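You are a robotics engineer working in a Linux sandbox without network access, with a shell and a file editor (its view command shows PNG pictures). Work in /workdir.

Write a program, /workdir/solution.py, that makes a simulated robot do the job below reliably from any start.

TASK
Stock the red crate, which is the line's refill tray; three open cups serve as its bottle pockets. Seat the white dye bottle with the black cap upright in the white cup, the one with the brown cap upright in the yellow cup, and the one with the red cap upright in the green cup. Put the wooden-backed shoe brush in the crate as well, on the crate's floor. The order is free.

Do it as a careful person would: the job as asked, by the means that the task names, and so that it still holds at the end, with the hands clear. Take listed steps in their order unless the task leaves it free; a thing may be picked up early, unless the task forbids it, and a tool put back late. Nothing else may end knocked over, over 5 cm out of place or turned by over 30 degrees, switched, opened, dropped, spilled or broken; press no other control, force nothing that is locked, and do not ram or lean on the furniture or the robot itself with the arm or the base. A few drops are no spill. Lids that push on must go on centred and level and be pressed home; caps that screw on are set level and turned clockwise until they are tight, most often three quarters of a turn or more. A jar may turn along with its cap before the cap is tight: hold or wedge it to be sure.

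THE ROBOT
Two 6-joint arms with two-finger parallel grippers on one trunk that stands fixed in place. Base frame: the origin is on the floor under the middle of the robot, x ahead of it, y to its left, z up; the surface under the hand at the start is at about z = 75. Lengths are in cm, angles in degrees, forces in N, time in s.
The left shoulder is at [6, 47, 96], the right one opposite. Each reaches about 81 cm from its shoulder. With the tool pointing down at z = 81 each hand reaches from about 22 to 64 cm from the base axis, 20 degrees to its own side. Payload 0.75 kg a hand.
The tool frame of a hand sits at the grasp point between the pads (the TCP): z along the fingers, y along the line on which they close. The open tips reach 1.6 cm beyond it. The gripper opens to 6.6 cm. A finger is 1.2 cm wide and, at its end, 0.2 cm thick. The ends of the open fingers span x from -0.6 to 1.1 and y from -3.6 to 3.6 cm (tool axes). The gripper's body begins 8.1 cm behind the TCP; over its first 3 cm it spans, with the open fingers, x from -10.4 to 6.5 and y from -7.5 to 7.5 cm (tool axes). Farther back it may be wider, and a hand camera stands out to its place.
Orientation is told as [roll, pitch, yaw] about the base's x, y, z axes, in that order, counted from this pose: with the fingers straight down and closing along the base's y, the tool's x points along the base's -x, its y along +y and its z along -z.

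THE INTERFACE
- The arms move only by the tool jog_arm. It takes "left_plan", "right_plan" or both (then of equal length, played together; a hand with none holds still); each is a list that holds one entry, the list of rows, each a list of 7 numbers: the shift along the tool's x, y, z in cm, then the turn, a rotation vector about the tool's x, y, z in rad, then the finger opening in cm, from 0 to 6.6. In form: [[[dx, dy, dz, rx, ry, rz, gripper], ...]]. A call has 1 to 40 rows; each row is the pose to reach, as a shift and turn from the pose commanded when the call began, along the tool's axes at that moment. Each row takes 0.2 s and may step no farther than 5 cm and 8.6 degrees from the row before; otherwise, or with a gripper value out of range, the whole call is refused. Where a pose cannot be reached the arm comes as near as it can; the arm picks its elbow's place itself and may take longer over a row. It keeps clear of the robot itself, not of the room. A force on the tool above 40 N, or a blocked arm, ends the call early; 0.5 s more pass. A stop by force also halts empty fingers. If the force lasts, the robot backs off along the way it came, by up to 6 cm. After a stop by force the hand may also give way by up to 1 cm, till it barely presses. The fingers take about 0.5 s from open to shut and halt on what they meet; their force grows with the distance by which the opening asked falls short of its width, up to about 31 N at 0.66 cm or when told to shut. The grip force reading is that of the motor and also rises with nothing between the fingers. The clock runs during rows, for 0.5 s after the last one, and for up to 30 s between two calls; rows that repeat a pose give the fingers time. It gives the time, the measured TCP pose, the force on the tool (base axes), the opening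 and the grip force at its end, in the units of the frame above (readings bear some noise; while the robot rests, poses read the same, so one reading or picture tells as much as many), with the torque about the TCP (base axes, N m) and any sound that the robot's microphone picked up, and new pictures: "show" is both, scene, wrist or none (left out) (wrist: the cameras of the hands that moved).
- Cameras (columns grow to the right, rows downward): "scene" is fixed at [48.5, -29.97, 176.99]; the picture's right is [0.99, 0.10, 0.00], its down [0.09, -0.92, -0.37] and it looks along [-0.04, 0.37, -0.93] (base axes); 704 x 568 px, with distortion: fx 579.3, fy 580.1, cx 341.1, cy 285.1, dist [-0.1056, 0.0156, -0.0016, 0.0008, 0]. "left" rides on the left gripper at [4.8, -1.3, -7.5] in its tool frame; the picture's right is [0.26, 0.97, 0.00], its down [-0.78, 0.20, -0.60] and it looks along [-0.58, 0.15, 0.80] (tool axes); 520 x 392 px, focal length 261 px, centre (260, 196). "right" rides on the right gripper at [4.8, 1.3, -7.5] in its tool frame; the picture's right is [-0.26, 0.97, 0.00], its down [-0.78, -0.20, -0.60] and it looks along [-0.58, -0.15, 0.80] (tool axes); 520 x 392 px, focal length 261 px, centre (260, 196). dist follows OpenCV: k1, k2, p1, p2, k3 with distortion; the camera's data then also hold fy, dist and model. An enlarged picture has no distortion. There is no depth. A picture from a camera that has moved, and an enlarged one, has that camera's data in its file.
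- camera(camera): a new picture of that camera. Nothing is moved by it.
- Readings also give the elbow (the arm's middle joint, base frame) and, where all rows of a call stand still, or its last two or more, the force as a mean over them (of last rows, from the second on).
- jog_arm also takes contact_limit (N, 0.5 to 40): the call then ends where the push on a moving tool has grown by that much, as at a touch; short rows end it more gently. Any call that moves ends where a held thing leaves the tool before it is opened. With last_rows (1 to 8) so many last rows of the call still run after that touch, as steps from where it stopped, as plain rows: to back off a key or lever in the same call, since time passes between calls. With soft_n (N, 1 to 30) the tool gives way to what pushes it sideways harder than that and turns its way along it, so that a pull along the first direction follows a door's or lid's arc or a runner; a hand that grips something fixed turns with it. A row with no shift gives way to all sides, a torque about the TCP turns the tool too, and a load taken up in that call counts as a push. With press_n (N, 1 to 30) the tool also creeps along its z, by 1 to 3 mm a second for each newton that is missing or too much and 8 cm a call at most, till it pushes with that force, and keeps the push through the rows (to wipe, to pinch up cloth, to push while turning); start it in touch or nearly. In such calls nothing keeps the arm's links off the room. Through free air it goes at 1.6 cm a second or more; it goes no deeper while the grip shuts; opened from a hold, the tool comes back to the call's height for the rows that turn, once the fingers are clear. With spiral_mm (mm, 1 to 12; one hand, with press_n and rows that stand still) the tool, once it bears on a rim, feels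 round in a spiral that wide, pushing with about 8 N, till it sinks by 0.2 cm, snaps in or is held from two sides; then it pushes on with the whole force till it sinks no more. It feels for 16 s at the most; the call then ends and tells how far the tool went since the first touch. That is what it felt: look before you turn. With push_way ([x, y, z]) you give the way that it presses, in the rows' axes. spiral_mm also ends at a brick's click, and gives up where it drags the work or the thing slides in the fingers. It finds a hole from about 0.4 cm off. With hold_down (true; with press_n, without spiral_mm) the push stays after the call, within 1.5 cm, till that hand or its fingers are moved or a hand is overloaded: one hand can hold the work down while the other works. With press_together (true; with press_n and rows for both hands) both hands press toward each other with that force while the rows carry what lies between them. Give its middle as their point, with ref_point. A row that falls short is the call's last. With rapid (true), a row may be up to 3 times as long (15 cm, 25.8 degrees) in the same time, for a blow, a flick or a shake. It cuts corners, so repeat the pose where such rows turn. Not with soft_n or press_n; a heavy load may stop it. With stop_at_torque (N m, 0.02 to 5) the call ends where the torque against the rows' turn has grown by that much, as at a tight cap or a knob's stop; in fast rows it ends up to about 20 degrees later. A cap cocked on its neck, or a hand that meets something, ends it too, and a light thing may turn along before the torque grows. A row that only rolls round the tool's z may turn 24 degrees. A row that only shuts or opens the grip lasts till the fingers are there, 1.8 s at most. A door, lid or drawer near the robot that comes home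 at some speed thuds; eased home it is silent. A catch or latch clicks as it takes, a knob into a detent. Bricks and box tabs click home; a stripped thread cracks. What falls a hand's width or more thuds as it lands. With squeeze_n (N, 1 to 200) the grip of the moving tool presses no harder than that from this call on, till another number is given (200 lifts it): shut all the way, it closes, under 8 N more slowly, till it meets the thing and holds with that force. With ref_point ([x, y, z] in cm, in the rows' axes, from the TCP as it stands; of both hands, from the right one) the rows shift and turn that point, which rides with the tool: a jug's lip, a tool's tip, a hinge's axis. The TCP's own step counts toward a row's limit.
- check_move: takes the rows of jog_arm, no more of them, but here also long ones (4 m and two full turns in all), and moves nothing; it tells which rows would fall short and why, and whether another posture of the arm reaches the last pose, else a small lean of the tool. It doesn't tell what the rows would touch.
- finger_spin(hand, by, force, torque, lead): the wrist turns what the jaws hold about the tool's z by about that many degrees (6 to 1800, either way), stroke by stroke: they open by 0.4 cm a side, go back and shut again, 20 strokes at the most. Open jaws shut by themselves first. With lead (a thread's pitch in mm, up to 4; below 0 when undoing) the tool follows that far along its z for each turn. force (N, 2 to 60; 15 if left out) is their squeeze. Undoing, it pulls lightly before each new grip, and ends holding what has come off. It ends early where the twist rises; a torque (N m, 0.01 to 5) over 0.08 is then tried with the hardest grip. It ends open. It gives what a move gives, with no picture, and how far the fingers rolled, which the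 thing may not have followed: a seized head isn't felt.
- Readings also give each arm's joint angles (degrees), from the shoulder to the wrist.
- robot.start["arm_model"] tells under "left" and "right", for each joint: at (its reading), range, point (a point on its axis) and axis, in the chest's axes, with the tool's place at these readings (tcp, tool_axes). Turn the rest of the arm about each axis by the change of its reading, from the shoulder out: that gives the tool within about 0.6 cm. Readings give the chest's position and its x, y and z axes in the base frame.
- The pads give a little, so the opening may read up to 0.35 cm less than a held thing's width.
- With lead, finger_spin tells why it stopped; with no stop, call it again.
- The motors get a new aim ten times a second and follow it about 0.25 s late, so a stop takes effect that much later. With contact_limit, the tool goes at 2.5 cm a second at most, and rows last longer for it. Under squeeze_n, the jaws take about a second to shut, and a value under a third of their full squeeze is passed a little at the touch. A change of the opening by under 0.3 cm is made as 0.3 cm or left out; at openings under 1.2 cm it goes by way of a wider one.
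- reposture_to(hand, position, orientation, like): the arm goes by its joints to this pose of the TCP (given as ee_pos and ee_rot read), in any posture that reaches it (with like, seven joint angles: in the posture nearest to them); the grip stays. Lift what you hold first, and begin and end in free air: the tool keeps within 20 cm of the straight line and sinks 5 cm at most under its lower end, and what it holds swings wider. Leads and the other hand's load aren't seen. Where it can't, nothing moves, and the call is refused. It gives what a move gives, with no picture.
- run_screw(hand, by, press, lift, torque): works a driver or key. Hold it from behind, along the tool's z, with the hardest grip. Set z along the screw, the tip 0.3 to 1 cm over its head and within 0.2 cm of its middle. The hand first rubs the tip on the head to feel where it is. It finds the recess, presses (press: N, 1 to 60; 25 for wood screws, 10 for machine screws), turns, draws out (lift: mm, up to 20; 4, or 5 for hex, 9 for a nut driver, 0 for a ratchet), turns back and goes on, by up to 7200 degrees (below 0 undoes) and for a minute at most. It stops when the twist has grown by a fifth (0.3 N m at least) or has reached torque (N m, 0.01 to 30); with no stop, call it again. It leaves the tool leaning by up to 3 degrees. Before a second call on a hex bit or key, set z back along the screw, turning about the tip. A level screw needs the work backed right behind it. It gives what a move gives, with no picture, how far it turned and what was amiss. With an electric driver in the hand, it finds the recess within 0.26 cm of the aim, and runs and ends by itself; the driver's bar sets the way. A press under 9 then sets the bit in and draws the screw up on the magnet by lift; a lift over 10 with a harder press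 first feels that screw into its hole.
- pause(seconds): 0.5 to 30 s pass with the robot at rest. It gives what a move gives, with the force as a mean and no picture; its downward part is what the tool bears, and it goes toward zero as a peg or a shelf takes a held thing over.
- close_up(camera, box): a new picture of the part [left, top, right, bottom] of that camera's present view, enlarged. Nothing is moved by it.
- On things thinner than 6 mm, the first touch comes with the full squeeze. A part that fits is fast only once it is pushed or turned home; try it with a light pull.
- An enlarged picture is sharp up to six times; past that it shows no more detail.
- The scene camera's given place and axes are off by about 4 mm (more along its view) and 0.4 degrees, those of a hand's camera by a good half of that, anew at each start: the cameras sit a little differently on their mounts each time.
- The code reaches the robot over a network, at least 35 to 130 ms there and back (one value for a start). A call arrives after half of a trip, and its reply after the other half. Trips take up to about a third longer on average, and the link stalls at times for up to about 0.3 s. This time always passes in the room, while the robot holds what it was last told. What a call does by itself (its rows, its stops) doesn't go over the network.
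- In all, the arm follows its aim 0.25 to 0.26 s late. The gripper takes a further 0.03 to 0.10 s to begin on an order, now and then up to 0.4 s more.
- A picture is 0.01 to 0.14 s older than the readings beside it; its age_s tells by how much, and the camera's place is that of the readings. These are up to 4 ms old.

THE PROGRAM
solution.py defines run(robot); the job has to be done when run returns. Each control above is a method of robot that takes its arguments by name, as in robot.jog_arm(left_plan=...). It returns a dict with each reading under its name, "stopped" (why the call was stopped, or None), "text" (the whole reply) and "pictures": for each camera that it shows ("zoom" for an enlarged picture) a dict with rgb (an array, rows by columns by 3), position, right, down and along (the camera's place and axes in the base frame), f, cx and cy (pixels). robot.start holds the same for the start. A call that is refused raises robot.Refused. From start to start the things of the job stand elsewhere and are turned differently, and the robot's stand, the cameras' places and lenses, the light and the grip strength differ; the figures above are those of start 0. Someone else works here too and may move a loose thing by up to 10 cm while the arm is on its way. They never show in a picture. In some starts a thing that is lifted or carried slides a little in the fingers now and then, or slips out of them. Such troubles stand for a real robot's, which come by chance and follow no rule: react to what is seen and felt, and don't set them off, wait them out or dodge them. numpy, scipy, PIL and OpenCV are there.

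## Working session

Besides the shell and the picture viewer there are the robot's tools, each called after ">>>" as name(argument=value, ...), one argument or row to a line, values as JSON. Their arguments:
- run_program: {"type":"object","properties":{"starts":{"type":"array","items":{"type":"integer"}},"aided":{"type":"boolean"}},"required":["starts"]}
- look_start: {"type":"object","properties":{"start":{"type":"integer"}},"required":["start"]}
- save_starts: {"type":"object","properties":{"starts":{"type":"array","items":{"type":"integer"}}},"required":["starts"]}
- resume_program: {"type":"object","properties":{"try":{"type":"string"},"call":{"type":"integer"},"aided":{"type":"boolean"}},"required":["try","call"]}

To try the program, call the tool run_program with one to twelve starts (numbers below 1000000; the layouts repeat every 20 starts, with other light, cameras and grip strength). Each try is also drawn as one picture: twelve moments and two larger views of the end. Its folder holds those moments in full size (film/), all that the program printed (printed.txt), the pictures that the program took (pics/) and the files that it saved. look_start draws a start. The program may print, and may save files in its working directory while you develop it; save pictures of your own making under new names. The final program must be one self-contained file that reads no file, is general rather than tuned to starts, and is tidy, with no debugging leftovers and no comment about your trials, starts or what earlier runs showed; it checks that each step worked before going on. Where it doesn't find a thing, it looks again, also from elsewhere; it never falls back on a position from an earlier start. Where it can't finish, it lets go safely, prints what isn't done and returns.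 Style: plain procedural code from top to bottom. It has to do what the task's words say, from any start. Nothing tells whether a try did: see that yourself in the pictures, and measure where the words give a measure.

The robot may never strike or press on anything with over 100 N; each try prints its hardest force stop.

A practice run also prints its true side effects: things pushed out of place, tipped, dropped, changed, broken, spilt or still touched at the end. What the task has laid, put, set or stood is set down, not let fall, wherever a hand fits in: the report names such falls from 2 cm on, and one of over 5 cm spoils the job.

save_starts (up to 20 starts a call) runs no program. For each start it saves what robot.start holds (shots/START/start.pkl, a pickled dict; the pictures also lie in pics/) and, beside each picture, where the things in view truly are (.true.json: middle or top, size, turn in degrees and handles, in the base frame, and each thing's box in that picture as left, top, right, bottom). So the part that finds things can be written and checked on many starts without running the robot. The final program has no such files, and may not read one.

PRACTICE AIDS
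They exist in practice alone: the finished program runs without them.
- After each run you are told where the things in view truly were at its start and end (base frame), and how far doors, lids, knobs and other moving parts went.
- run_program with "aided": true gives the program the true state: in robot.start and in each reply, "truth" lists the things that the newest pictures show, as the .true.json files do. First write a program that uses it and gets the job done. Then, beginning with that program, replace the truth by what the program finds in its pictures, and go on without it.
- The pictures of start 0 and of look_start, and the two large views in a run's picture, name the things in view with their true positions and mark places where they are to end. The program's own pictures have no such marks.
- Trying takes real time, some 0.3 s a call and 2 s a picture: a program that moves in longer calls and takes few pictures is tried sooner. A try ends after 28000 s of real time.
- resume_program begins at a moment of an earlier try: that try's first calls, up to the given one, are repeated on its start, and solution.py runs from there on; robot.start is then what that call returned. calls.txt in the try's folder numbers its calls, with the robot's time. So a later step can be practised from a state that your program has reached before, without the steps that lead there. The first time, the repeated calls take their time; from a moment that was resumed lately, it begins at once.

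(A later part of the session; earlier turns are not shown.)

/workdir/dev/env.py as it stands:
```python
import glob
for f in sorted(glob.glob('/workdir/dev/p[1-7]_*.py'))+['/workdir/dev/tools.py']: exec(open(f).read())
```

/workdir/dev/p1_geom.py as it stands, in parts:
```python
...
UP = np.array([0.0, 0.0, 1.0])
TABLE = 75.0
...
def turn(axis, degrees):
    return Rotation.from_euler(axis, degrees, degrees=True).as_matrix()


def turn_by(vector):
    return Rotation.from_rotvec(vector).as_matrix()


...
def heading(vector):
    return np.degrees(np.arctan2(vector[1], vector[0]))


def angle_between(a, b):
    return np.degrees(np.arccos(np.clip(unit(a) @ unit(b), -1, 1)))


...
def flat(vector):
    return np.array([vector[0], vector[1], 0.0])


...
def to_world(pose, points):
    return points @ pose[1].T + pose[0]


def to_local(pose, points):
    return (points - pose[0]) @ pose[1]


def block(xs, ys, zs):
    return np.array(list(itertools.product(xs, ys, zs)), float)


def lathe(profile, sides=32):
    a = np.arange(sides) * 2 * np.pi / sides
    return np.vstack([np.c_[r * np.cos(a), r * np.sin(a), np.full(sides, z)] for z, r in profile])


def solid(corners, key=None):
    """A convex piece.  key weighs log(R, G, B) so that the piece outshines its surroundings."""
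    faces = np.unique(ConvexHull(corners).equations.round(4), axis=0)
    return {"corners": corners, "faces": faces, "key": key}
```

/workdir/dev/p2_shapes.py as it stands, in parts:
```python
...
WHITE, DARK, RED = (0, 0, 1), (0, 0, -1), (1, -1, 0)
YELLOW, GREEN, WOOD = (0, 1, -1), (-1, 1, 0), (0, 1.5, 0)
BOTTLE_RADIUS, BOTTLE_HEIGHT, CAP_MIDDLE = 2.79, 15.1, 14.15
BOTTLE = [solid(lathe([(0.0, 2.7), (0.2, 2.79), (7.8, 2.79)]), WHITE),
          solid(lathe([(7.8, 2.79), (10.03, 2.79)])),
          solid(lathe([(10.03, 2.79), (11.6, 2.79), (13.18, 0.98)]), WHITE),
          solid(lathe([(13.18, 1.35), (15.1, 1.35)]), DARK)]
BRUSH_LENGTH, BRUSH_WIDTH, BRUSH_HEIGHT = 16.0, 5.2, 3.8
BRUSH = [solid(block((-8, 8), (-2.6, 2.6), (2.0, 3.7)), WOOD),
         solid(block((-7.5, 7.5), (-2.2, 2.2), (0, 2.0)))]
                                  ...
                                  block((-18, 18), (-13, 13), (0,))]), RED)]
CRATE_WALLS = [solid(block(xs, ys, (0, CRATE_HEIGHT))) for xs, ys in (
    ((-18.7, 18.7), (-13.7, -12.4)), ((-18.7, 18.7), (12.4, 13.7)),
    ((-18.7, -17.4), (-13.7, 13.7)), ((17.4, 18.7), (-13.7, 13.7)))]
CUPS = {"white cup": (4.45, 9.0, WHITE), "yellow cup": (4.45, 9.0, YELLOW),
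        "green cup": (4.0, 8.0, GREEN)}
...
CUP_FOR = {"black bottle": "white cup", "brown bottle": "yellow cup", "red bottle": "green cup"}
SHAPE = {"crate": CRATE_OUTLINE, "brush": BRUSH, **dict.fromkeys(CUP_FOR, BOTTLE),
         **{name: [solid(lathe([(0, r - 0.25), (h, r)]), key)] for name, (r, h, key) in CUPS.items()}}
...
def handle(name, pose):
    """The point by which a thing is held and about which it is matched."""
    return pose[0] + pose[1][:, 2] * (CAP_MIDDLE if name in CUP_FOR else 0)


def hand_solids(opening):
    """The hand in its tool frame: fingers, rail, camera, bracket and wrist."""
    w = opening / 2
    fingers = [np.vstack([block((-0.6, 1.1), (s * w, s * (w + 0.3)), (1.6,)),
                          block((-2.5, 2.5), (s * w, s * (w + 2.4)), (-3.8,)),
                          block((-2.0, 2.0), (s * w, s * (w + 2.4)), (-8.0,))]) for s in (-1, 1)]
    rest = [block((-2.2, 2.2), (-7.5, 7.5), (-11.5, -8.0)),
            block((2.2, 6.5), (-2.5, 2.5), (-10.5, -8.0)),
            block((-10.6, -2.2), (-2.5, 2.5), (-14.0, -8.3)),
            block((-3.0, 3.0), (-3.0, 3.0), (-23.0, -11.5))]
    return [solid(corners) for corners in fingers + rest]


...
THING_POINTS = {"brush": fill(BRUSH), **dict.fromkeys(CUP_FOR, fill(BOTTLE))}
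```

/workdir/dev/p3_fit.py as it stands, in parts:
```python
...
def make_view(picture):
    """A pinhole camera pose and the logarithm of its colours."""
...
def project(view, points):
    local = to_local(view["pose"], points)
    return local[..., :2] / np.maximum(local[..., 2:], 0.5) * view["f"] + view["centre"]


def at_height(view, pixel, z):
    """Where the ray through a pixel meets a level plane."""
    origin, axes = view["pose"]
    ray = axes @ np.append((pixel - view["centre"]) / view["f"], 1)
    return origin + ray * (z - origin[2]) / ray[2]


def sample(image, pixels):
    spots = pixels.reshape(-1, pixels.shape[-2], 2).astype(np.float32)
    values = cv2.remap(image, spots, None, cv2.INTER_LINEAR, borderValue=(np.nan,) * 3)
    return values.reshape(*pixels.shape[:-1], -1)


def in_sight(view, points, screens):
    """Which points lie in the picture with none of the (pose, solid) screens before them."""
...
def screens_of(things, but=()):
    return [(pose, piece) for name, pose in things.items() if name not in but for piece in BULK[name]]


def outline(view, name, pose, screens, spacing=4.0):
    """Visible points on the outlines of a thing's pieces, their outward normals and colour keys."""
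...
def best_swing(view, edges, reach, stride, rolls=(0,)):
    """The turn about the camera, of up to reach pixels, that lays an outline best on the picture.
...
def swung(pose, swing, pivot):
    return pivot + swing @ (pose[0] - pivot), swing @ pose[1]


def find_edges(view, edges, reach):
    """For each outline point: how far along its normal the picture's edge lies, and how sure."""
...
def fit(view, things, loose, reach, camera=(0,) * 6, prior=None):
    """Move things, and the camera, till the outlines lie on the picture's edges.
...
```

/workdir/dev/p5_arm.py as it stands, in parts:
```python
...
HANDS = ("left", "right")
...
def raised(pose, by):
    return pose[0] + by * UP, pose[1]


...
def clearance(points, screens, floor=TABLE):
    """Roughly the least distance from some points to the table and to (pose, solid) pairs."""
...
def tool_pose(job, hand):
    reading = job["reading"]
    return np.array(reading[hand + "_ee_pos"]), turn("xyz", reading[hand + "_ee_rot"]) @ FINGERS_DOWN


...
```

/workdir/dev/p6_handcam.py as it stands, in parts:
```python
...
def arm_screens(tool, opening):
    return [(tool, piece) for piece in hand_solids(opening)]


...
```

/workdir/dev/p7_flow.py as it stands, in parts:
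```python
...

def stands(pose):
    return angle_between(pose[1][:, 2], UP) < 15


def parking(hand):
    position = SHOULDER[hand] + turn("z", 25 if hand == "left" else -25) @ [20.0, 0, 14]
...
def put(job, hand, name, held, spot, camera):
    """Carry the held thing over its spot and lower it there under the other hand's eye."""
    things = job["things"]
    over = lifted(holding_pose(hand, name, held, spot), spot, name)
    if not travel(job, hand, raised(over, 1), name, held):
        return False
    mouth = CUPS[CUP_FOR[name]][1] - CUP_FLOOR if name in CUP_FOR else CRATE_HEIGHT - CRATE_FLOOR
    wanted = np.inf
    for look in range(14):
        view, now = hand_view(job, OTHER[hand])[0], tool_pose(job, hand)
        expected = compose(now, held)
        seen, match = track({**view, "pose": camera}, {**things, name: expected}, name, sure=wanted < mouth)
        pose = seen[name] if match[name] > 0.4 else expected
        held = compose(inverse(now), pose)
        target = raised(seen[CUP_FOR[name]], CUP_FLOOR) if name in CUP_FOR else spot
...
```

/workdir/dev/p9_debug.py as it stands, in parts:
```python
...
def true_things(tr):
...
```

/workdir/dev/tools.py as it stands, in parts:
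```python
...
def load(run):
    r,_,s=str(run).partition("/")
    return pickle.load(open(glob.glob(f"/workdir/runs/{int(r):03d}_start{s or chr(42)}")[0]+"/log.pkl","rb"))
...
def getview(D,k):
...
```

```bash
cd /workdir; cat > /tmp/col.py <<'E'
exec(open('dev/env.py').read())
rows={}
for i in range(20):
    s=pickle.load(open(f'shots/{i}/start.pkl','rb'))
    tr=sum([json.load(open(f'shots/{i}/pics/000_{c}.true.json'))['things'] for c in ('scene','left','right')],[])
    T=true_things(tr); view=make_view(s['pictures']['scene']); job={'reading':s}
    view['screens']=[x for h in HANDS for x in arm_screens(tool_pose(job,h),6.6)]
    if len(T)<8: print(i,'has',list(T)); 
    T2,m,_=fit(view,T,{n:(1,1,0.01,0,0,2) for n in T},8)
    def col(n,pts):
        if n not in T or m[n]<0.6: return None
        p=to_world(T2[n],np.array(pts,float)); ok=in_sight(view,p,screens_of(T2,but=[n] if n in CUPS else [])+view['screens'])
        return np.median(sample(view['log'],project(view,p[ok])),0) if ok.sum()>2 else None
    ring=to_world(T2['crate'],np.array([[a,b,0] for a in np.linspace(-24,24,15) for b in (-17,17,19)]))
    tab=np.nanmedian(sample(view['log'],project(view,ring)),0)
    d={'table':tab,'rim':col('crate',[[a,b,10.05] for a in range(-16,17,2) for b in (-13,13)]),'floor':col('crate',[[a,-5,0.5] for a in range(-12,13,2)]),'brush':col('brush',[[a,0,3.8] for a in range(-6,7)])}
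    for n in CUP_FOR:
        d[n+' cap']=col(n,lathe([(15.15,0.6)],8)); d[n+' sh']=col(n,lathe([(12.15,2.25)],16)); d[n+' band']=col(n,lathe([(9,2.85)],16))
    for n in CUPS: d[n]=col(n,lathe([(CUPS[n][1]-1.5,3.4),(CUPS[n][1]-3,3.4)],16))
    for k,v in d.items():
        if v is not None: rows.setdefault(k,[]).append(np.r_[v[1],v[0]-v[1],v[1]-v[2],(v-tab)[1],(v-tab)[0]-(v-tab)[1],(v-tab)[1]-(v-tab)[2]])
    print(i,' '.join('%.2f'%x for x in m.values()),end=' | ' if i%2==0 else '\n')
for k,v in rows.items():
    v=np.array(v); print('%-18s'%k,len(v),' '.join('%s[%.2f %.2f]'%(n,a,b) for n,a,b in zip(['G','RG','GB','dG','dRG','dGB'],v.min(0),v.max(0))))
E
python3 /tmp/col.py
```

```text
0 0.91 0.89 0.98 1.00 0.89 0.70 0.82 0.95 | 1 0.59 0.74 0.99 1.00 0.83 0.97 0.63 0.85
2 0.87 0.88 1.00 1.00 0.70 0.95 0.69 0.70 | 3 0.97 0.96 1.00 1.00 0.91 0.98 0.80 1.00
4 0.63 0.79 0.94 1.00 0.87 0.95 0.92 0.73 | 5 0.92 0.00 1.00 0.80 0.95 1.00 0.89 0.91
6 1.00 1.00 1.00 0.79 0.93 1.00 0.94 1.00 | 7 0.97 0.86 1.00 1.00 0.77 0.95 0.66 0.79
8 0.87 0.85 1.00 1.00 0.87 1.00 0.72 0.49 | 9 0.91 0.91 0.96 1.00 0.87 0.98 0.71 0.68
10 0.97 1.00 0.96 1.00 0.88 1.00 1.00 1.00 | 11 0.87 0.87 1.00 1.00 0.91 0.93 0.64 0.84
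12 0.92 0.95 0.92 1.00 0.89 0.98 0.72 0.86 | 13 0.89 0.91 0.98 1.00 0.87 0.95 0.73 0.76
14 0.98 0.89 1.00 1.00 0.94 0.95 0.76 0.84 | 15 0.90 0.94 0.98 1.00 0.92 1.00 0.68 0.76
16 0.91 0.95 1.00 1.00 0.95 0.98 0.74 1.00 | 17 0.79 0.75 0.97 1.00 0.86 0.93 0.66 0.84
18 0.95 1.00 1.00 0.99 0.95 1.00 1.00 1.00 | 19 0.80 0.88 0.94 1.00 0.97 1.00 0.72 0.91
table              20 G[4.01 4.53] RG[0.21 0.34] GB[0.13 0.21] dG[0.00 0.00] dRG[0.00 0.00] dGB[0.00 0.00]
rim                20 G[3.97 4.35] RG[0.80 0.94] GB[0.05 0.12] dG[-0.45 0.02] dRG[0.55 0.67] dGB[-0.12 -0.06]
floor              20 G[3.71 4.19] RG[0.79 0.92] GB[0.06 0.14] dG[-0.38 -0.20] dRG[0.53 0.66] dGB[-0.11 -0.06]
brush              20 G[4.39 4.96] RG[0.21 0.29] GB[0.30 0.39] dG[0.32 0.47] dRG[-0.08 0.01] dGB[0.12 0.20]
black bottle cap   14 G[4.04 4.75] RG[-0.03 0.05] GB[-0.00 0.09] dG[0.04 0.34] dRG[-0.29 -0.22] dGB[-0.17 -0.11]
black bottle sh    17 G[5.22 5.61] RG[-0.03 0.05] GB[0.01 0.10] dG[1.03 1.27] dRG[-0.28 -0.22] dGB[-0.17 -0.08]
black bottle band  18 G[3.53 4.71] RG[-0.02 0.20] GB[0.01 0.15] dG[-0.52 0.57] dRG[-0.25 -0.11] dGB[-0.15 -0.03]
brown bottle cap   19 G[4.18 4.85] RG[0.16 0.29] GB[0.06 0.20] dG[0.17 0.46] dRG[-0.08 0.03] dGB[-0.07 0.02]
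brown bottle sh    19 G[5.18 5.61] RG[-0.01 0.07] GB[0.01 0.09] dG[1.08 1.28] dRG[-0.29 -0.20] dGB[-0.17 -0.08]
brown bottle band  19 G[4.01 4.89] RG[0.05 0.32] GB[0.06 0.27] dG[-0.19 0.63] dRG[-0.18 0.09] dGB[-0.10 0.07]
red bottle cap     20 G[3.88 4.42] RG[0.90 1.06] GB[0.07 0.16] dG[-0.19 -0.05] dRG[0.65 0.78] dGB[-0.10 -0.02]
red bottle sh      20 G[5.04 5.58] RG[-0.03 0.13] GB[0.04 0.09] dG[1.01 1.17] dRG[-0.30 -0.19] dGB[-0.15 -0.08]
red bottle band    19 G[4.35 5.32] RG[0.04 0.40] GB[0.03 0.16] dG[0.25 0.91] dRG[-0.22 0.12] dGB[-0.14 -0.05]
white cup          20 G[4.27 4.93] RG[-0.02 0.07] GB[0.05 0.15] dG[0.20 0.48] dRG[-0.28 -0.20] dGB[-0.10 -0.05]
yellow cup         20 G[3.97 4.52] RG[0.20 0.30] GB[0.84 1.39] dG[-0.13 0.12] dRG[-0.07 0.06] dGB[0.68 1.21]
green cup          19 G[4.00 4.52] RG[-0.24 -0.05] GB[0.22 0.32] dG[-0.22 0.08] dRG[-0.51 -0.33] dGB[0.04 0.16]
```

```bash
cd /workdir; cat > /tmp/cal2.py <<'E'
exec(open('dev/env.py').read())
from scipy.optimize import least_squares
items=[]
for run in ('10/0','10/7','10/13'):
    D=load(run); T0=true_things(D['calls'][0][2]['truth']); T0.update(true_things([c for c in D['calls'][1:] if c[0]=='camera'][0][2]['truth']))
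    for c in D['calls'][:8]:
        if c[0]=='close_up': items.append([make_view(c[2]['pictures']['zoom']),dict(T0),(0.5,0.5,0.5,.5,.5,.5)])
    for k,v in enumerate(D['views']):
        if v['tag']=='register' and k<33 or (v['tag']=='take' and v['name']=='brush' and run!='10/7'):
            view,v=getview(D,k); th=dict(T0)
            if v['tag']=='register':
                th={n:(T0[n] if n=='crate' or n in CUPS else p) for n,p in v['things'].items()}
            else: th.update(v['things']); th={'brush':th['brush']}
            items.append([view,th,(1,1,1,3,3,3)])
P={'white cup':[4.45,4.2,9.0],'yellow cup':[4.45,4.2,9.0],'green cup':[4.0,3.75,8.0],'crate':[18.7,13.7,9.0,18,13,10.0],'brush':[8,2.6,2.0,3.7]}
def corners(n,p):
    if n in CUPS: return lathe([(0,p[1]),(p[2],p[0])])
    if n=='crate': return np.vstack([block((-p[0],p[0]),(-p[1],p[1]),(p[2],p[5])),block((-p[3],p[3]),(-p[4],p[4]),(0,))])
    return block((-p[0],p[0]),(-p[1],p[1]),(p[2],p[3]))
for it in range(3):
    for n,p in P.items(): SHAPE[n]=[solid(corners(n,p),SHAPE[n][0]['key'])]+SHAPE[n][1:]
    obs=[]
    for I in items:
        view,th,cam=I; names=[n for n in P if n in th]
        if it==0 and view['f']>400:
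            e=[outline(view,n,th[n],screens_of(th,but=[n])) for n in names]
            sw,_=best_swing(view,[np.vstack(x) for x in zip(*e)],30,2); view={**view,'pose':swung(view['pose'],sw.T,view['pose'][0])}
        _,m,view=fit(view,th,{n:(0.01,)*3+(0,)*3 for n in names},6,cam); I[0]=view; o={}
        for n in names:
            e=outline(view,n,th[n],screens_of(th,but=[n]))
            if len(e[0])<8 or m[n]<0.4: continue
            g,w=find_edges(view,e,4); ok=w>0.6; o[n]=(project(view,e[0])+g[:,None]*e[1])[ok]
        obs.append(o)
        if it==2: print(int(view['f']),{n:round(x,2) for n,x in m.items()})
    idx=np.cumsum([0]+[len(p) for p in P.values()]); p0=np.concatenate(list(P.values()))
    def res(x):
        out=[(x[:idx[-1]]-p0)*3,[(x[idx[3]+5]-10)*100,(x[idx[4]+3]-3.8)*100,(x[idx[4]]-8)*20]]
        for i,((view,th,cam),o) in enumerate(zip(items,obs)):
            d=x[idx[-1]+6*i:idx[-1]+6*i+6]; v={**view,'pose':(view['pose'][0]+d[:3],turn_by(np.radians(d[3:]))@view['pose'][1])}
            for j,n in enumerate(P):
                if n in o:
                    eq=ConvexHull(project(v,to_world(th[n],corners(n,x[idx[j]:idx[j+1]])))).equations
                    out.append((o[n]@eq[:,:2].T+eq[:,2]).max(1))
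            out.append(d/np.array(cam))
        return np.concatenate(out)
    s=least_squares(res,np.r_[p0,np.zeros(6*len(items))],loss='soft_l1',f_scale=0.6,max_nfev=6)
    for j,n in enumerate(P): P[n]=s.x[idx[j]:idx[j+1]]
    print(P,s.cost)
E
time python3 /tmp/cal2.py 2>&1 | sed 's/array//g'
```

```text
{'white cup': ([4.53, 4.01, 9.18]), 'yellow cup': ([4.33, 3.97, 9.04]), 'green cup': ([4.  , 3.86, 8.14]), 'crate': ([18.65, 13.66,  9.13, 17.96, 13.04, 10.05]), 'brush': ([8.  , 2.59, 2.27, 3.75])} 953.3254456803394
{'white cup': ([4.54, 3.98, 9.2 ]), 'yellow cup': ([4.31, 3.92, 9.05]), 'green cup': ([4.  , 3.89, 8.18]), 'crate': ([18.66, 13.66, 10.06, 17.94, 13.05, 10.04]), 'brush': ([8.  , 2.6 , 2.57, 3.8 ])} 874.1654133116665
1293 {'white cup': 0.98, 'yellow cup': 0.97, 'green cup': 0.72, 'crate': 0.79, 'brush': 0.0}
2237 {'white cup': 0.0, 'yellow cup': 0.0, 'green cup': 0.0, 'crate': 0.55, 'brush': 1.0}
2311 {'white cup': 1.0, 'yellow cup': 0.0, 'green cup': 0.0, 'crate': 0.99, 'brush': 0.0}
2268 {'white cup': 0.0, 'yellow cup': 0.0, 'green cup': 0.0, 'crate': 0.64, 'brush': 1.0}
261 {'white cup': 0.86, 'yellow cup': 0.95, 'green cup': 0.97, 'crate': 0.75, 'brush': 0.04}
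261 {'brush': 1.0}
261 {'brush': 1.0}
261 {'brush': 0.99}
261 {'brush': 0.99}
261 {'white cup': 0.92, 'yellow cup': 0.98, 'green cup': 0.89, 'crate': 0.97, 'brush': 0.0}
261 {'white cup': 0.79, 'yellow cup': 0.86, 'green cup': 0.96, 'crate': 0.91, 'brush': 0.0}
261 {'white cup': 0.92, 'yellow cup': 0.67, 'green cup': 0.96, 'crate': 0.0, 'brush': 1.0}
1231 {'white cup': 0.98, 'yellow cup': 0.95, 'green cup': 0.77, 'crate': 0.74, 'brush': 0.0}
2120 {'white cup': 0.0, 'yellow cup': 0.0, 'green cup': 0.0, 'crate': 0.61, 'brush': 1.0}
2185 {'white cup': 1.0, 'yellow cup': 0.0, 'green cup': 0.0, 'crate': 0.81, 'brush': 0.0}
2181 {'white cup': 0.0, 'yellow cup': 0.0, 'green cup': 0.49, 'crate': 0.69, 'brush': 1.0}
261 {'white cup': 1.0, 'yellow cup': 0.98, 'green cup': 1.0, 'crate': 0.79, 'brush': 0.24}
261 {'white cup': 0.98, 'yellow cup': 0.98, 'green cup': 0.0, 'crate': 0.0, 'brush': 0.0}
261 {'white cup': 1.0, 'yellow cup': 0.98, 'green cup': 0.95, 'crate': 0.93, 'brush': 0.97}
261 {'white cup': 0.88, 'yellow cup': 0.96, 'green cup': 0.91, 'crate': 0.89, 'brush': 0.93}
261 {'white cup': 1.0, 'yellow cup': 0.98, 'green cup': 1.0, 'crate': 0.88, 'brush': 0.0}
1226 {'white cup': 0.98, 'yellow cup': 0.96, 'green cup': 0.67, 'crate': 0.83, 'brush': 0.0}
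2148 {'white cup': 0.0, 'yellow cup': 0.0, 'green cup': 0.05, 'crate': 0.52, 'brush': 1.0}
2174 {'white cup': 1.0, 'yellow cup': 0.0, 'green cup': 0.0, 'crate': 0.9, 'brush': 0.0}
2169 {'white cup': 0.0, 'yellow cup': 0.0, 'green cup': 0.0, 'crate': 0.53, 'brush': 1.0}
261 {'white cup': 0.55, 'yellow cup': 0.98, 'green cup': 0.93, 'crate': 0.74, 'brush': 0.02}
261 {'brush': 1.0}
261 {'brush': 1.0}
261 {'brush': 0.97}
261 {'white cup': 0.77, 'yellow cup': 0.93, 'green cup': 0.89, 'crate': 0.91, 'brush': 0.0}
261 {'white cup': 0.76, 'yellow cup': 0.84, 'green cup': 0.78, 'crate': 0.77, 'brush': 1.0}
261 {'white cup': 0.79, 'yellow cup': 0.79, 'green cup': 0.86, 'crate': 0.85, 'brush': 1.0}
261 {'white cup': 0.76, 'yellow cup': 0.74, 'green cup': 0.82, 'crate': 0.84, 'brush': 0.97}
{'white cup': ([4.54, 3.98, 9.22]), 'yellow cup': ([4.31, 3.91, 9.06]), 'green cup': ([4.  , 3.9 , 8.19]), 'crate': ([18.65, 13.65, 10.07, 17.93, 13.05, 10.08]), 'brush': ([8.01, 2.6 , 2.62, 3.79])} 871.6846170655656
real	0m29.013s
user	0m30.901s
sys	0m0.772s
```

```bash
cd /workdir; python3 - <<'E'
f='dev/p2_shapes.py'
s=open(f).read()
a=s.index('BRUSH = ['); b=s.index('CRATE_WALLS')
s=s[:a]+'''BRUSH = [solid(block((-8, 8), (-2.6, 2.6), (2.4, 3.8)), WOOD),
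         solid(block((-7.5, 7.5), (-2.2, 2.2), (0, 2.4)))]
CRATE_HEIGHT, CRATE_FLOOR = 10.0, 0.4
CRATE_INSIDE = np.array([17.4, 12.4])
CRATE_OUTLINE = [solid(np.vstack([block((-18.65, 18.65), (-13.65, 13.65), (9.4, 10.05)),
                                  block((-18, 18), (-13, 13), (0,))]), RED)]
'''+s[b:]
a=s.index('CUPS = {'); b=s.index('BULK')
s=s[:a]+'''CUPS = {"white cup": solid(lathe([(0, 4.0), (9.1, 4.52)]), WHITE),
        "yellow cup": solid(lathe([(0, 3.92), (9.05, 4.33)]), YELLOW),
        "green cup": solid(lathe([(0, 3.9), (8.1, 4.0)]), GREEN)}
CUP_FLOOR = 0.4
CUP_FOR = {"black bottle": "white cup", "brown bottle": "yellow cup", "red bottle": "green cup"}
SHAPE = {"crate": CRATE_OUTLINE, "brush": BRUSH, **dict.fromkeys(CUP_FOR, BOTTLE),
         **{name: [cup] for name, cup in CUPS.items()}}
'''+s[b:]
s=s.replace('''def hand_solids(opening):''','''def height_of(name):
    return max(piece["corners"][:, 2].max() for piece in SHAPE[name])


def stands(pose):
    return angle_between(pose[1][:, 2], UP) < 15


def hand_solids(opening):''')
open(f,'w').write(s)
f='dev/p7_flow.py'
s=open(f).read()
s=s.replace('''def stands(pose):
    return angle_between(pose[1][:, 2], UP) < 15


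''','').replace('CUPS[CUP_FOR[name]][1] - CUP_FLOOR','height_of(CUP_FOR[name]) - CUP_FLOOR')
open(f,'w').write(s)
E
cat > dev/p4_find.py <<'E'


# ---------------------------------------------------------------- finding things in a picture

CELL = 0.4
GRID = np.dstack(np.meshgrid(np.arange(12, 94, CELL), np.arange(-72, 78, CELL), indexing="ij"))
# Least and greatest log G, log R/G and log G/B, each against the table's.
COLOURS = {"crate": ((-9, 0.35, -9), (9, 9, 0.1)),
           "white cup": ((-0.3, -9, -9), (9, -0.08, 0.03)),
           "yellow cup": ((-9, -9, 0.35), (9, 0.25, 9)),
           "green cup": ((-9, -9, -0.02), (9, -0.25, 9)),
           "brush": ((0.02, -0.17, 0.04), (9, 0.2, 0.45)),
           "table": ((-0.65, -0.13, -0.09), (0.35, 0.2, 0.09)),
           **dict.fromkeys(CUP_FOR, ((0.4, -9, -9), (9, 0.1, 0.03)))}
CAP_REDNESS = {"black bottle": (-9, 0.09), "brown bottle": (0.09, 0.5), "red bottle": (0.5, 9)}
LEVEL = (2, 2, 0, 0, 0, 8)


def tones(colours):
    red, green, blue = np.moveaxis(colours, -1, 0)
    return np.stack([green, red - green, green - blue], axis=-1)


def overhead(view, z):
    """The picture's tones laid out on the level plane at a height."""
    return tones(sample(view["log"], project(view, np.dstack([GRID, np.full(GRID.shape[:2], z)]))))


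def looks_like(view, name, z):
    """Which cells of a level plane have the colour of a thing."""
    if "table" not in view:
        plane = overhead(view, TABLE)
        brown = np.all((plane[..., 1:] > (0.14, 0.08)) & (plane[..., 1:] < (0.45, 0.3)), axis=-1)
        view["table"] = np.median(plane[brown], axis=0) if brown.any() else np.full(3, np.nan)
    plane, (least, most) = overhead(view, z) - view["table"], COLOURS[name]
    return np.all((plane > least) & (plane < most), axis=-1).astype(np.float32)


def likely_places(likeness, inside, headings, count):
    """The (place, heading) pairs at which a shape, given as a test on its own x and y, fits best."""
    steps = np.arange(-60, 61) * CELL
    x, y = np.meshgrid(steps, steps, indexing="ij")
    scores = []
    for angle in np.radians(headings):
        shape = inside(x * np.cos(angle) + y * np.sin(angle), y * np.cos(angle) - x * np.sin(angle))
        border = cv2.dilate(shape.astype(np.uint8), np.ones((9, 9))).astype(bool) & ~shape
        scores.append(cv2.filter2D(likeness, -1, shape / shape.sum() - 0.7 * border / border.sum()))
    best, which = np.max(scores, axis=0), np.argmax(scores, axis=0)
    tops = np.argwhere((best > 0.22) & (best >= cv2.dilate(best, np.ones((11, 11)))))
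    places = []
    for cell in map(tuple, tops[np.argsort(-best[tuple(tops.T)])]):
        if len(places) < count and all(np.linalg.norm(GRID[cell] - place) > 2 for place, _ in places):
            places.append((GRID[cell], headings[which[cell]]))
    return places


def in_crate(things, point, margin=0.0):
    return "crate" in things and np.all(np.abs(to_local(things["crate"], point)[:2]) < CRATE_INSIDE - margin)


def cup_round(things, point):
    """The name of the cup that a point is in or over, or None."""
    near = [name for name in CUPS if name in things and np.linalg.norm(flat(point - things[name][0])) < 2]
    return near[0] if near else None


def resting(things, place, in_cups=True):
    """The point at a place on whatever would bear a thing there."""
    point = np.append(place[:2], TABLE)
    rise = CRATE_FLOOR * in_crate(things, point) + CUP_FLOOR * bool(in_cups and cup_round(things, point))
    return point + rise * UP


def guesses(view, name, things):
    """Poses at which a thing may be, by its colour and rough shape."""
    if name == "crate":
        places = likely_places(looks_like(view, name, TABLE + CRATE_HEIGHT),
                               lambda x, y: (abs(x) < 18.7) & (abs(y) < 13.7), range(0, 180, 3), 2)
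        return [(np.append(place, TABLE), turn("z", angle)) for place, angle in places]
    if name in CUPS:
        places = likely_places(looks_like(view, name, TABLE + 7), lambda x, y: np.hypot(x, y) < 4.3, [0], 30)
        poses = [(resting(things, place, in_cups=False), np.eye(3)) for place, _ in places]
        return [pose for pose in poses if in_crate(things, pose[0], 2)][:3]
    if name == "brush":
        places = likely_places(looks_like(view, name, TABLE + BRUSH_HEIGHT),
                               lambda x, y: (abs(x) < 8) & (abs(y) < 2.6), range(0, 180, 6), 5)
        return [(resting(things, place), turn("z", angle)) for place, angle in places]
    places = likely_places(looks_like(view, name, TABLE + 12), lambda x, y: abs(np.hypot(x, y) - 2) < 0.8, [0], 10)
    poses = [(resting(things, place), np.eye(3)) for place, _ in places]
    poses += [(raised(things[cup], CUP_FLOOR)[0], np.eye(3)) for cup in CUPS if cup in things]
    places = likely_places(looks_like(view, name, TABLE + 3.5),
                           lambda x, y: (abs(y) < 2.6) & ((abs(x + 2.5) < 3.9) | (abs(x - 4.9) < 1.2)),
                           range(0, 360, 10), 6)
    for place, angle in places:
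        axes = turn("ZY", [angle, 90])
        poses.append((resting(things, place) + BOTTLE_RADIUS * UP - 6.5 * axes[:, 2], axes))
    return poses


def settle(view, name, guess, things):
    """Match a guessed pose to the picture's edges, keeping it level.  Returns (match, pose)."""
    things = {**things, name: guess}
    edges = outline(view, name, guess, screens_of(things, but=[name]))
    if len(edges[0]) < 12:
        return 0.0, guess
    middle = edges[0].mean(axis=0)
    scale = view["f"] / to_local(view["pose"], middle)[2]
    swing, _ = best_swing(view, edges, 2.4 * scale, 0.3 * scale)
    moved = at_height(view, project(view, swung((middle, np.eye(3)), swing, view["pose"][0])[0]), middle[2])
    things[name] = guess[0] + moved - middle, guess[1]
    things, match, _ = fit(view, things, {name: LEVEL}, max(1.1 * scale, 4))
    return match[name], things[name]


def colour_at(view, pose, points, screens):
    points = to_world(pose, points)
    points = points[in_sight(view, points, screens + view["screens"])]
    if len(points) < 3:
        return np.full(3, np.nan)
    return np.median(tones(sample(view["log"], project(view, points))), axis=0)


def which_bottle(view, pose, things):
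    """Name a bottle by how much redder its cap is than its white shoulder; None if it is no bottle."""
    screens = screens_of(things) + [(pose, piece) for piece in BOTTLE]
    shoulder = colour_at(view, pose, lathe([(10.9, 2.8), (12.1, 2.25)], 24), screens)
    cap = colour_at(view, pose, lathe([(15.1, 0.3), (15.1, 0.7)], 8), screens)
    if not stands(pose) or np.isnan(cap[0]):
        facing = heading(to_local(pose, view["pose"][0]))
        side = lathe([(z, r) for z, r in ((13.9, 1.36), (14.4, 1.36))], 24)
        cap = colour_at(view, pose, side[side[:, 0] > 0.9] @ turn("z", facing).T, screens)
    if not shoulder[0] > max(cap[0], view["table"][0]) + 0.35:
        return None
    return next(name for name, (low, high) in CAP_REDNESS.items() if low <= cap[1] - shoulder[1] < high)


def apart(name, pose, things):
    """Whether a bottle or the brush at a pose leaves room for the others."""
    core = to_world(pose, np.linspace((0, 0, 2), (0, 0, 12), 5) if name in CUP_FOR else
                    np.linspace((-6, 0, 2), (6, 0, 2), 5))
    return clearance(core, screens_of({n: things[n] for n in things if n in THING_POINTS}), floor=0) > 1.0


def find_things(view, wanted, known):
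    """The poses of those wanted things that a picture shows; known holds their last and other poses."""
    things = {name: pose for name, pose in known.items() if name not in wanted}
    found = {}
    for name in ("crate", *CUPS, "bottles", "brush"):
        if name in wanted:
            others = {**known, **things} if name in CUPS else things
            poses = guesses(view, name, things) + [known[name]] * (name in known) if name in known else guesses(view, name, things)
            match, pose = max([(0, None)] + [settle(view, name, pose, others) for pose in poses], key=lambda m: m[0])
            debug("found", name, round(match, 2), pose=(name, pose) if pose else None)
            if match > 0.5:
                found[name] = things[name] = pose
        elif name == "bottles" and set(wanted) & set(CUP_FOR):
            poses = guesses(view, "red bottle", things) + [known[n] for n in CUP_FOR if n in wanted and n in known]
            for match, pose in sorted((settle(view, "red bottle", pose, things) for pose in poses), key=lambda m: -m[0]):
                bottle = which_bottle(view, pose, things) if match > 0.5 and apart("red bottle", pose, things) else None
                if bottle: debug("found", bottle, round(match, 2), "stands" if stands(pose) else "lies", bottle in things, pose=(bottle, pose))
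                if bottle and bottle not in things:
                    found[bottle] = things[bottle] = pose
    return found
E
cat > /tmp/sv.py <<'E'
exec(open('dev/env.py').read()); import time
LOG=[]
def debug(*a,pose=None,**k): LOG.append((a,pose))
def check(tag,view,T,known={}):
    LOG.clear(); t=time.time(); F=find_things(view,list(SHAPE),known); out=[]
    for a,p in LOG:
        n=a[1]; 
        if p is None: out.append(f'{n}:NONE'); continue
        if len(a)>4 and a[4]: out.append(f'[dup {n[:3]} {a[2]}]'); continue
        d=np.linalg.norm(handle(n,p[1])-handle(n,T[n])) if n in T else np.nan
        bad=not d<1.6 or (n in CUP_FOR and angle_between(p[1][1][:,2],T[n][1][:,2])>10)
        out.append(f"{n[:3]}{'' if n not in CUPS else 'C'}:{a[2]:.2f}/{d:.1f}"+('!!!' if bad else ''))
    print(tag,' '.join(out),'MISSING '+str([n for n in SHAPE if n not in F]) if len(F)<8 else '','%.1fs'%(time.time()-t)); return F
if __name__=='__main__' and len(sys.argv)==1:
  for i in range(20):
    s=pickle.load(open(f'shots/{i}/start.pkl','rb'))
    tr=sum([json.load(open(f'shots/{i}/pics/000_{c}.true.json'))['things'] for c in ('scene','left','right')],[])
    T=true_things(tr); view=make_view(s['pictures']['scene']); job={'reading':s}
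    view['screens']=[x for h in HANDS for x in arm_screens(tool_pose(job,h),6.6)]
    check(i,view,T)
elif __name__=='__main__':
  for run in sys.argv[1:]:
    D=load(run); T={}
    for k,c in enumerate(D['calls']):
        if c[0]=='camera' and c[1]['camera']=='scene':
            T.update(true_things(c[2]['truth'])); check(f'{run}:{k}',make_view(c[2]['pictures']['scene']),T)
E
python3 /tmp/sv.py
```

```text
0 cra:0.89/0.5 whiC:0.88/0.6 yelC:0.93/0.5 greC:0.78/0.4 red:0.98/0.2 bla:0.91/0.6 bro:0.89/0.7 bru:1.00/0.4  1.2s
1 cra:0.85/0.6 whiC:0.95/0.8 yelC:0.94/0.6 greC:0.80/0.8 red:0.99/0.7 bru:1.00/0.6 MISSING ['black bottle', 'brown bottle'] 1.3s
2 cra:0.72/0.2 whiC:0.98/0.7 yelC:0.95/0.6 greC:0.74/0.6 red:1.00/0.5 bla:0.88/0.9 bro:0.87/0.9 bru:1.00/0.5  1.3s
3 cra:0.93/0.4 whiC:0.98/0.4 yelC:1.00/0.5 greC:0.82/0.3 red:1.00/0.4 bla:0.97/0.4 bro:0.96/0.4 bru:1.00/0.4  1.3s
4 cra:0.90/0.4 whiC:0.89/0.2 yelC:0.91/0.3 greC:0.76/0.1 red:0.94/0.2 bro:0.79/0.2 bru:1.00/0.2 MISSING ['black bottle'] 1.2s
5 cra:0.94/0.8 whiC:1.00/0.8 yelC:0.98/0.9 greC:1.00/0.9 red:1.00/0.8 bru:0.84/0.9 MISSING ['black bottle', 'brown bottle'] 1.3s
6 cra:0.97/0.3 whiC:1.00/0.3 yelC:0.95/0.4 greC:0.97/0.3 bla:1.00/0.3 red:1.00/0.4 bro:1.00/0.3 bru:0.81/0.5  1.2s
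7 cra:0.83/0.3 whiC:0.98/0.3 yelC:0.77/0.3 greC:0.79/0.2 red:1.00/0.2 bla:0.97/0.3 bro:0.86/0.3 bru:1.00/0.3  1.2s
8 cra:0.87/1.5 whiC:1.00/1.4 yelC:1.00/1.4 greC:0.69/1.2 red:1.00/1.1 bla:0.91/1.4 bro:0.85/1.5 bru:1.00/1.3  1.4s
9 cra:0.87/0.8 whiC:0.95/0.6 yelC:0.93/0.7 greC:0.66/0.6 red:0.96/0.7 bro:0.91/0.6 bla:0.91/0.6 bru:1.00/0.7  1.2s
10 cra:0.90/0.5 whiC:1.00/0.5 yelC:0.97/0.6 greC:1.00/0.4 bro:1.00/0.6 bla:0.97/0.6 red:0.96/0.3 bru:1.00/0.4  1.3s
11 cra:0.90/0.5 whiC:0.95/0.6 yelC:0.85/0.5 greC:0.85/0.5 red:1.00/0.1 bro:0.88/0.8 bla:0.87/0.7 bru:1.00/0.3  1.2s
12 cra:0.89/0.5 whiC:1.00/0.5 yelC:0.99/0.5 greC:0.85/0.3 bro:0.95/0.6 bla:0.93/0.6 red:0.92/0.1 bru:1.00/0.2  1.3s
13 cra:0.88/0.4 whiC:0.93/0.3 yelC:0.88/0.3 greC:0.78/0.3 red:0.98/0.3 bro:0.91/0.3 bla:0.90/0.3 bru:1.00/0.3  1.3s
14 cra:0.94/0.7 whiC:0.95/0.8 yelC:0.97/0.7 greC:0.93/0.7 red:1.00/0.6 bla:0.98/0.8 bro:0.89/0.8 bru:1.00/0.7  1.2s
15 cra:0.91/0.8 whiC:1.00/1.0 yelC:1.00/0.8 greC:0.75/0.9 red:0.98/0.9 bro:0.94/1.0 bla:0.90/1.0 bru:1.00/0.8  1.2s
16 cra:0.97/0.9 whiC:0.98/0.9 yelC:1.00/0.9 greC:0.97/0.7 red:1.00/0.7 bro:0.95/0.9 bla:0.91/1.0 bru:1.00/0.7  1.3s
17 cra:0.86/0.3 whiC:0.87/0.4 yelC:1.00/0.4 greC:0.83/0.5 red:0.97/0.5 bla:0.79/0.4 bro:0.75/0.4 bru:1.00/0.5  1.3s
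18 cra:0.95/0.6 whiC:1.00/0.7 yelC:1.00/0.7 greC:1.00/0.8 red:1.00/0.8 bro:0.96/0.6 bru:1.00/0.8 MISSING ['black bottle'] 1.2s
19 cra:0.95/0.7 whiC:1.00/0.9 yelC:0.99/0.6 greC:0.94/0.7 red:0.94/0.6 bro:0.87/1.0 bla:0.73/30.8!!! bru:1.00/0.5  1.3s
```

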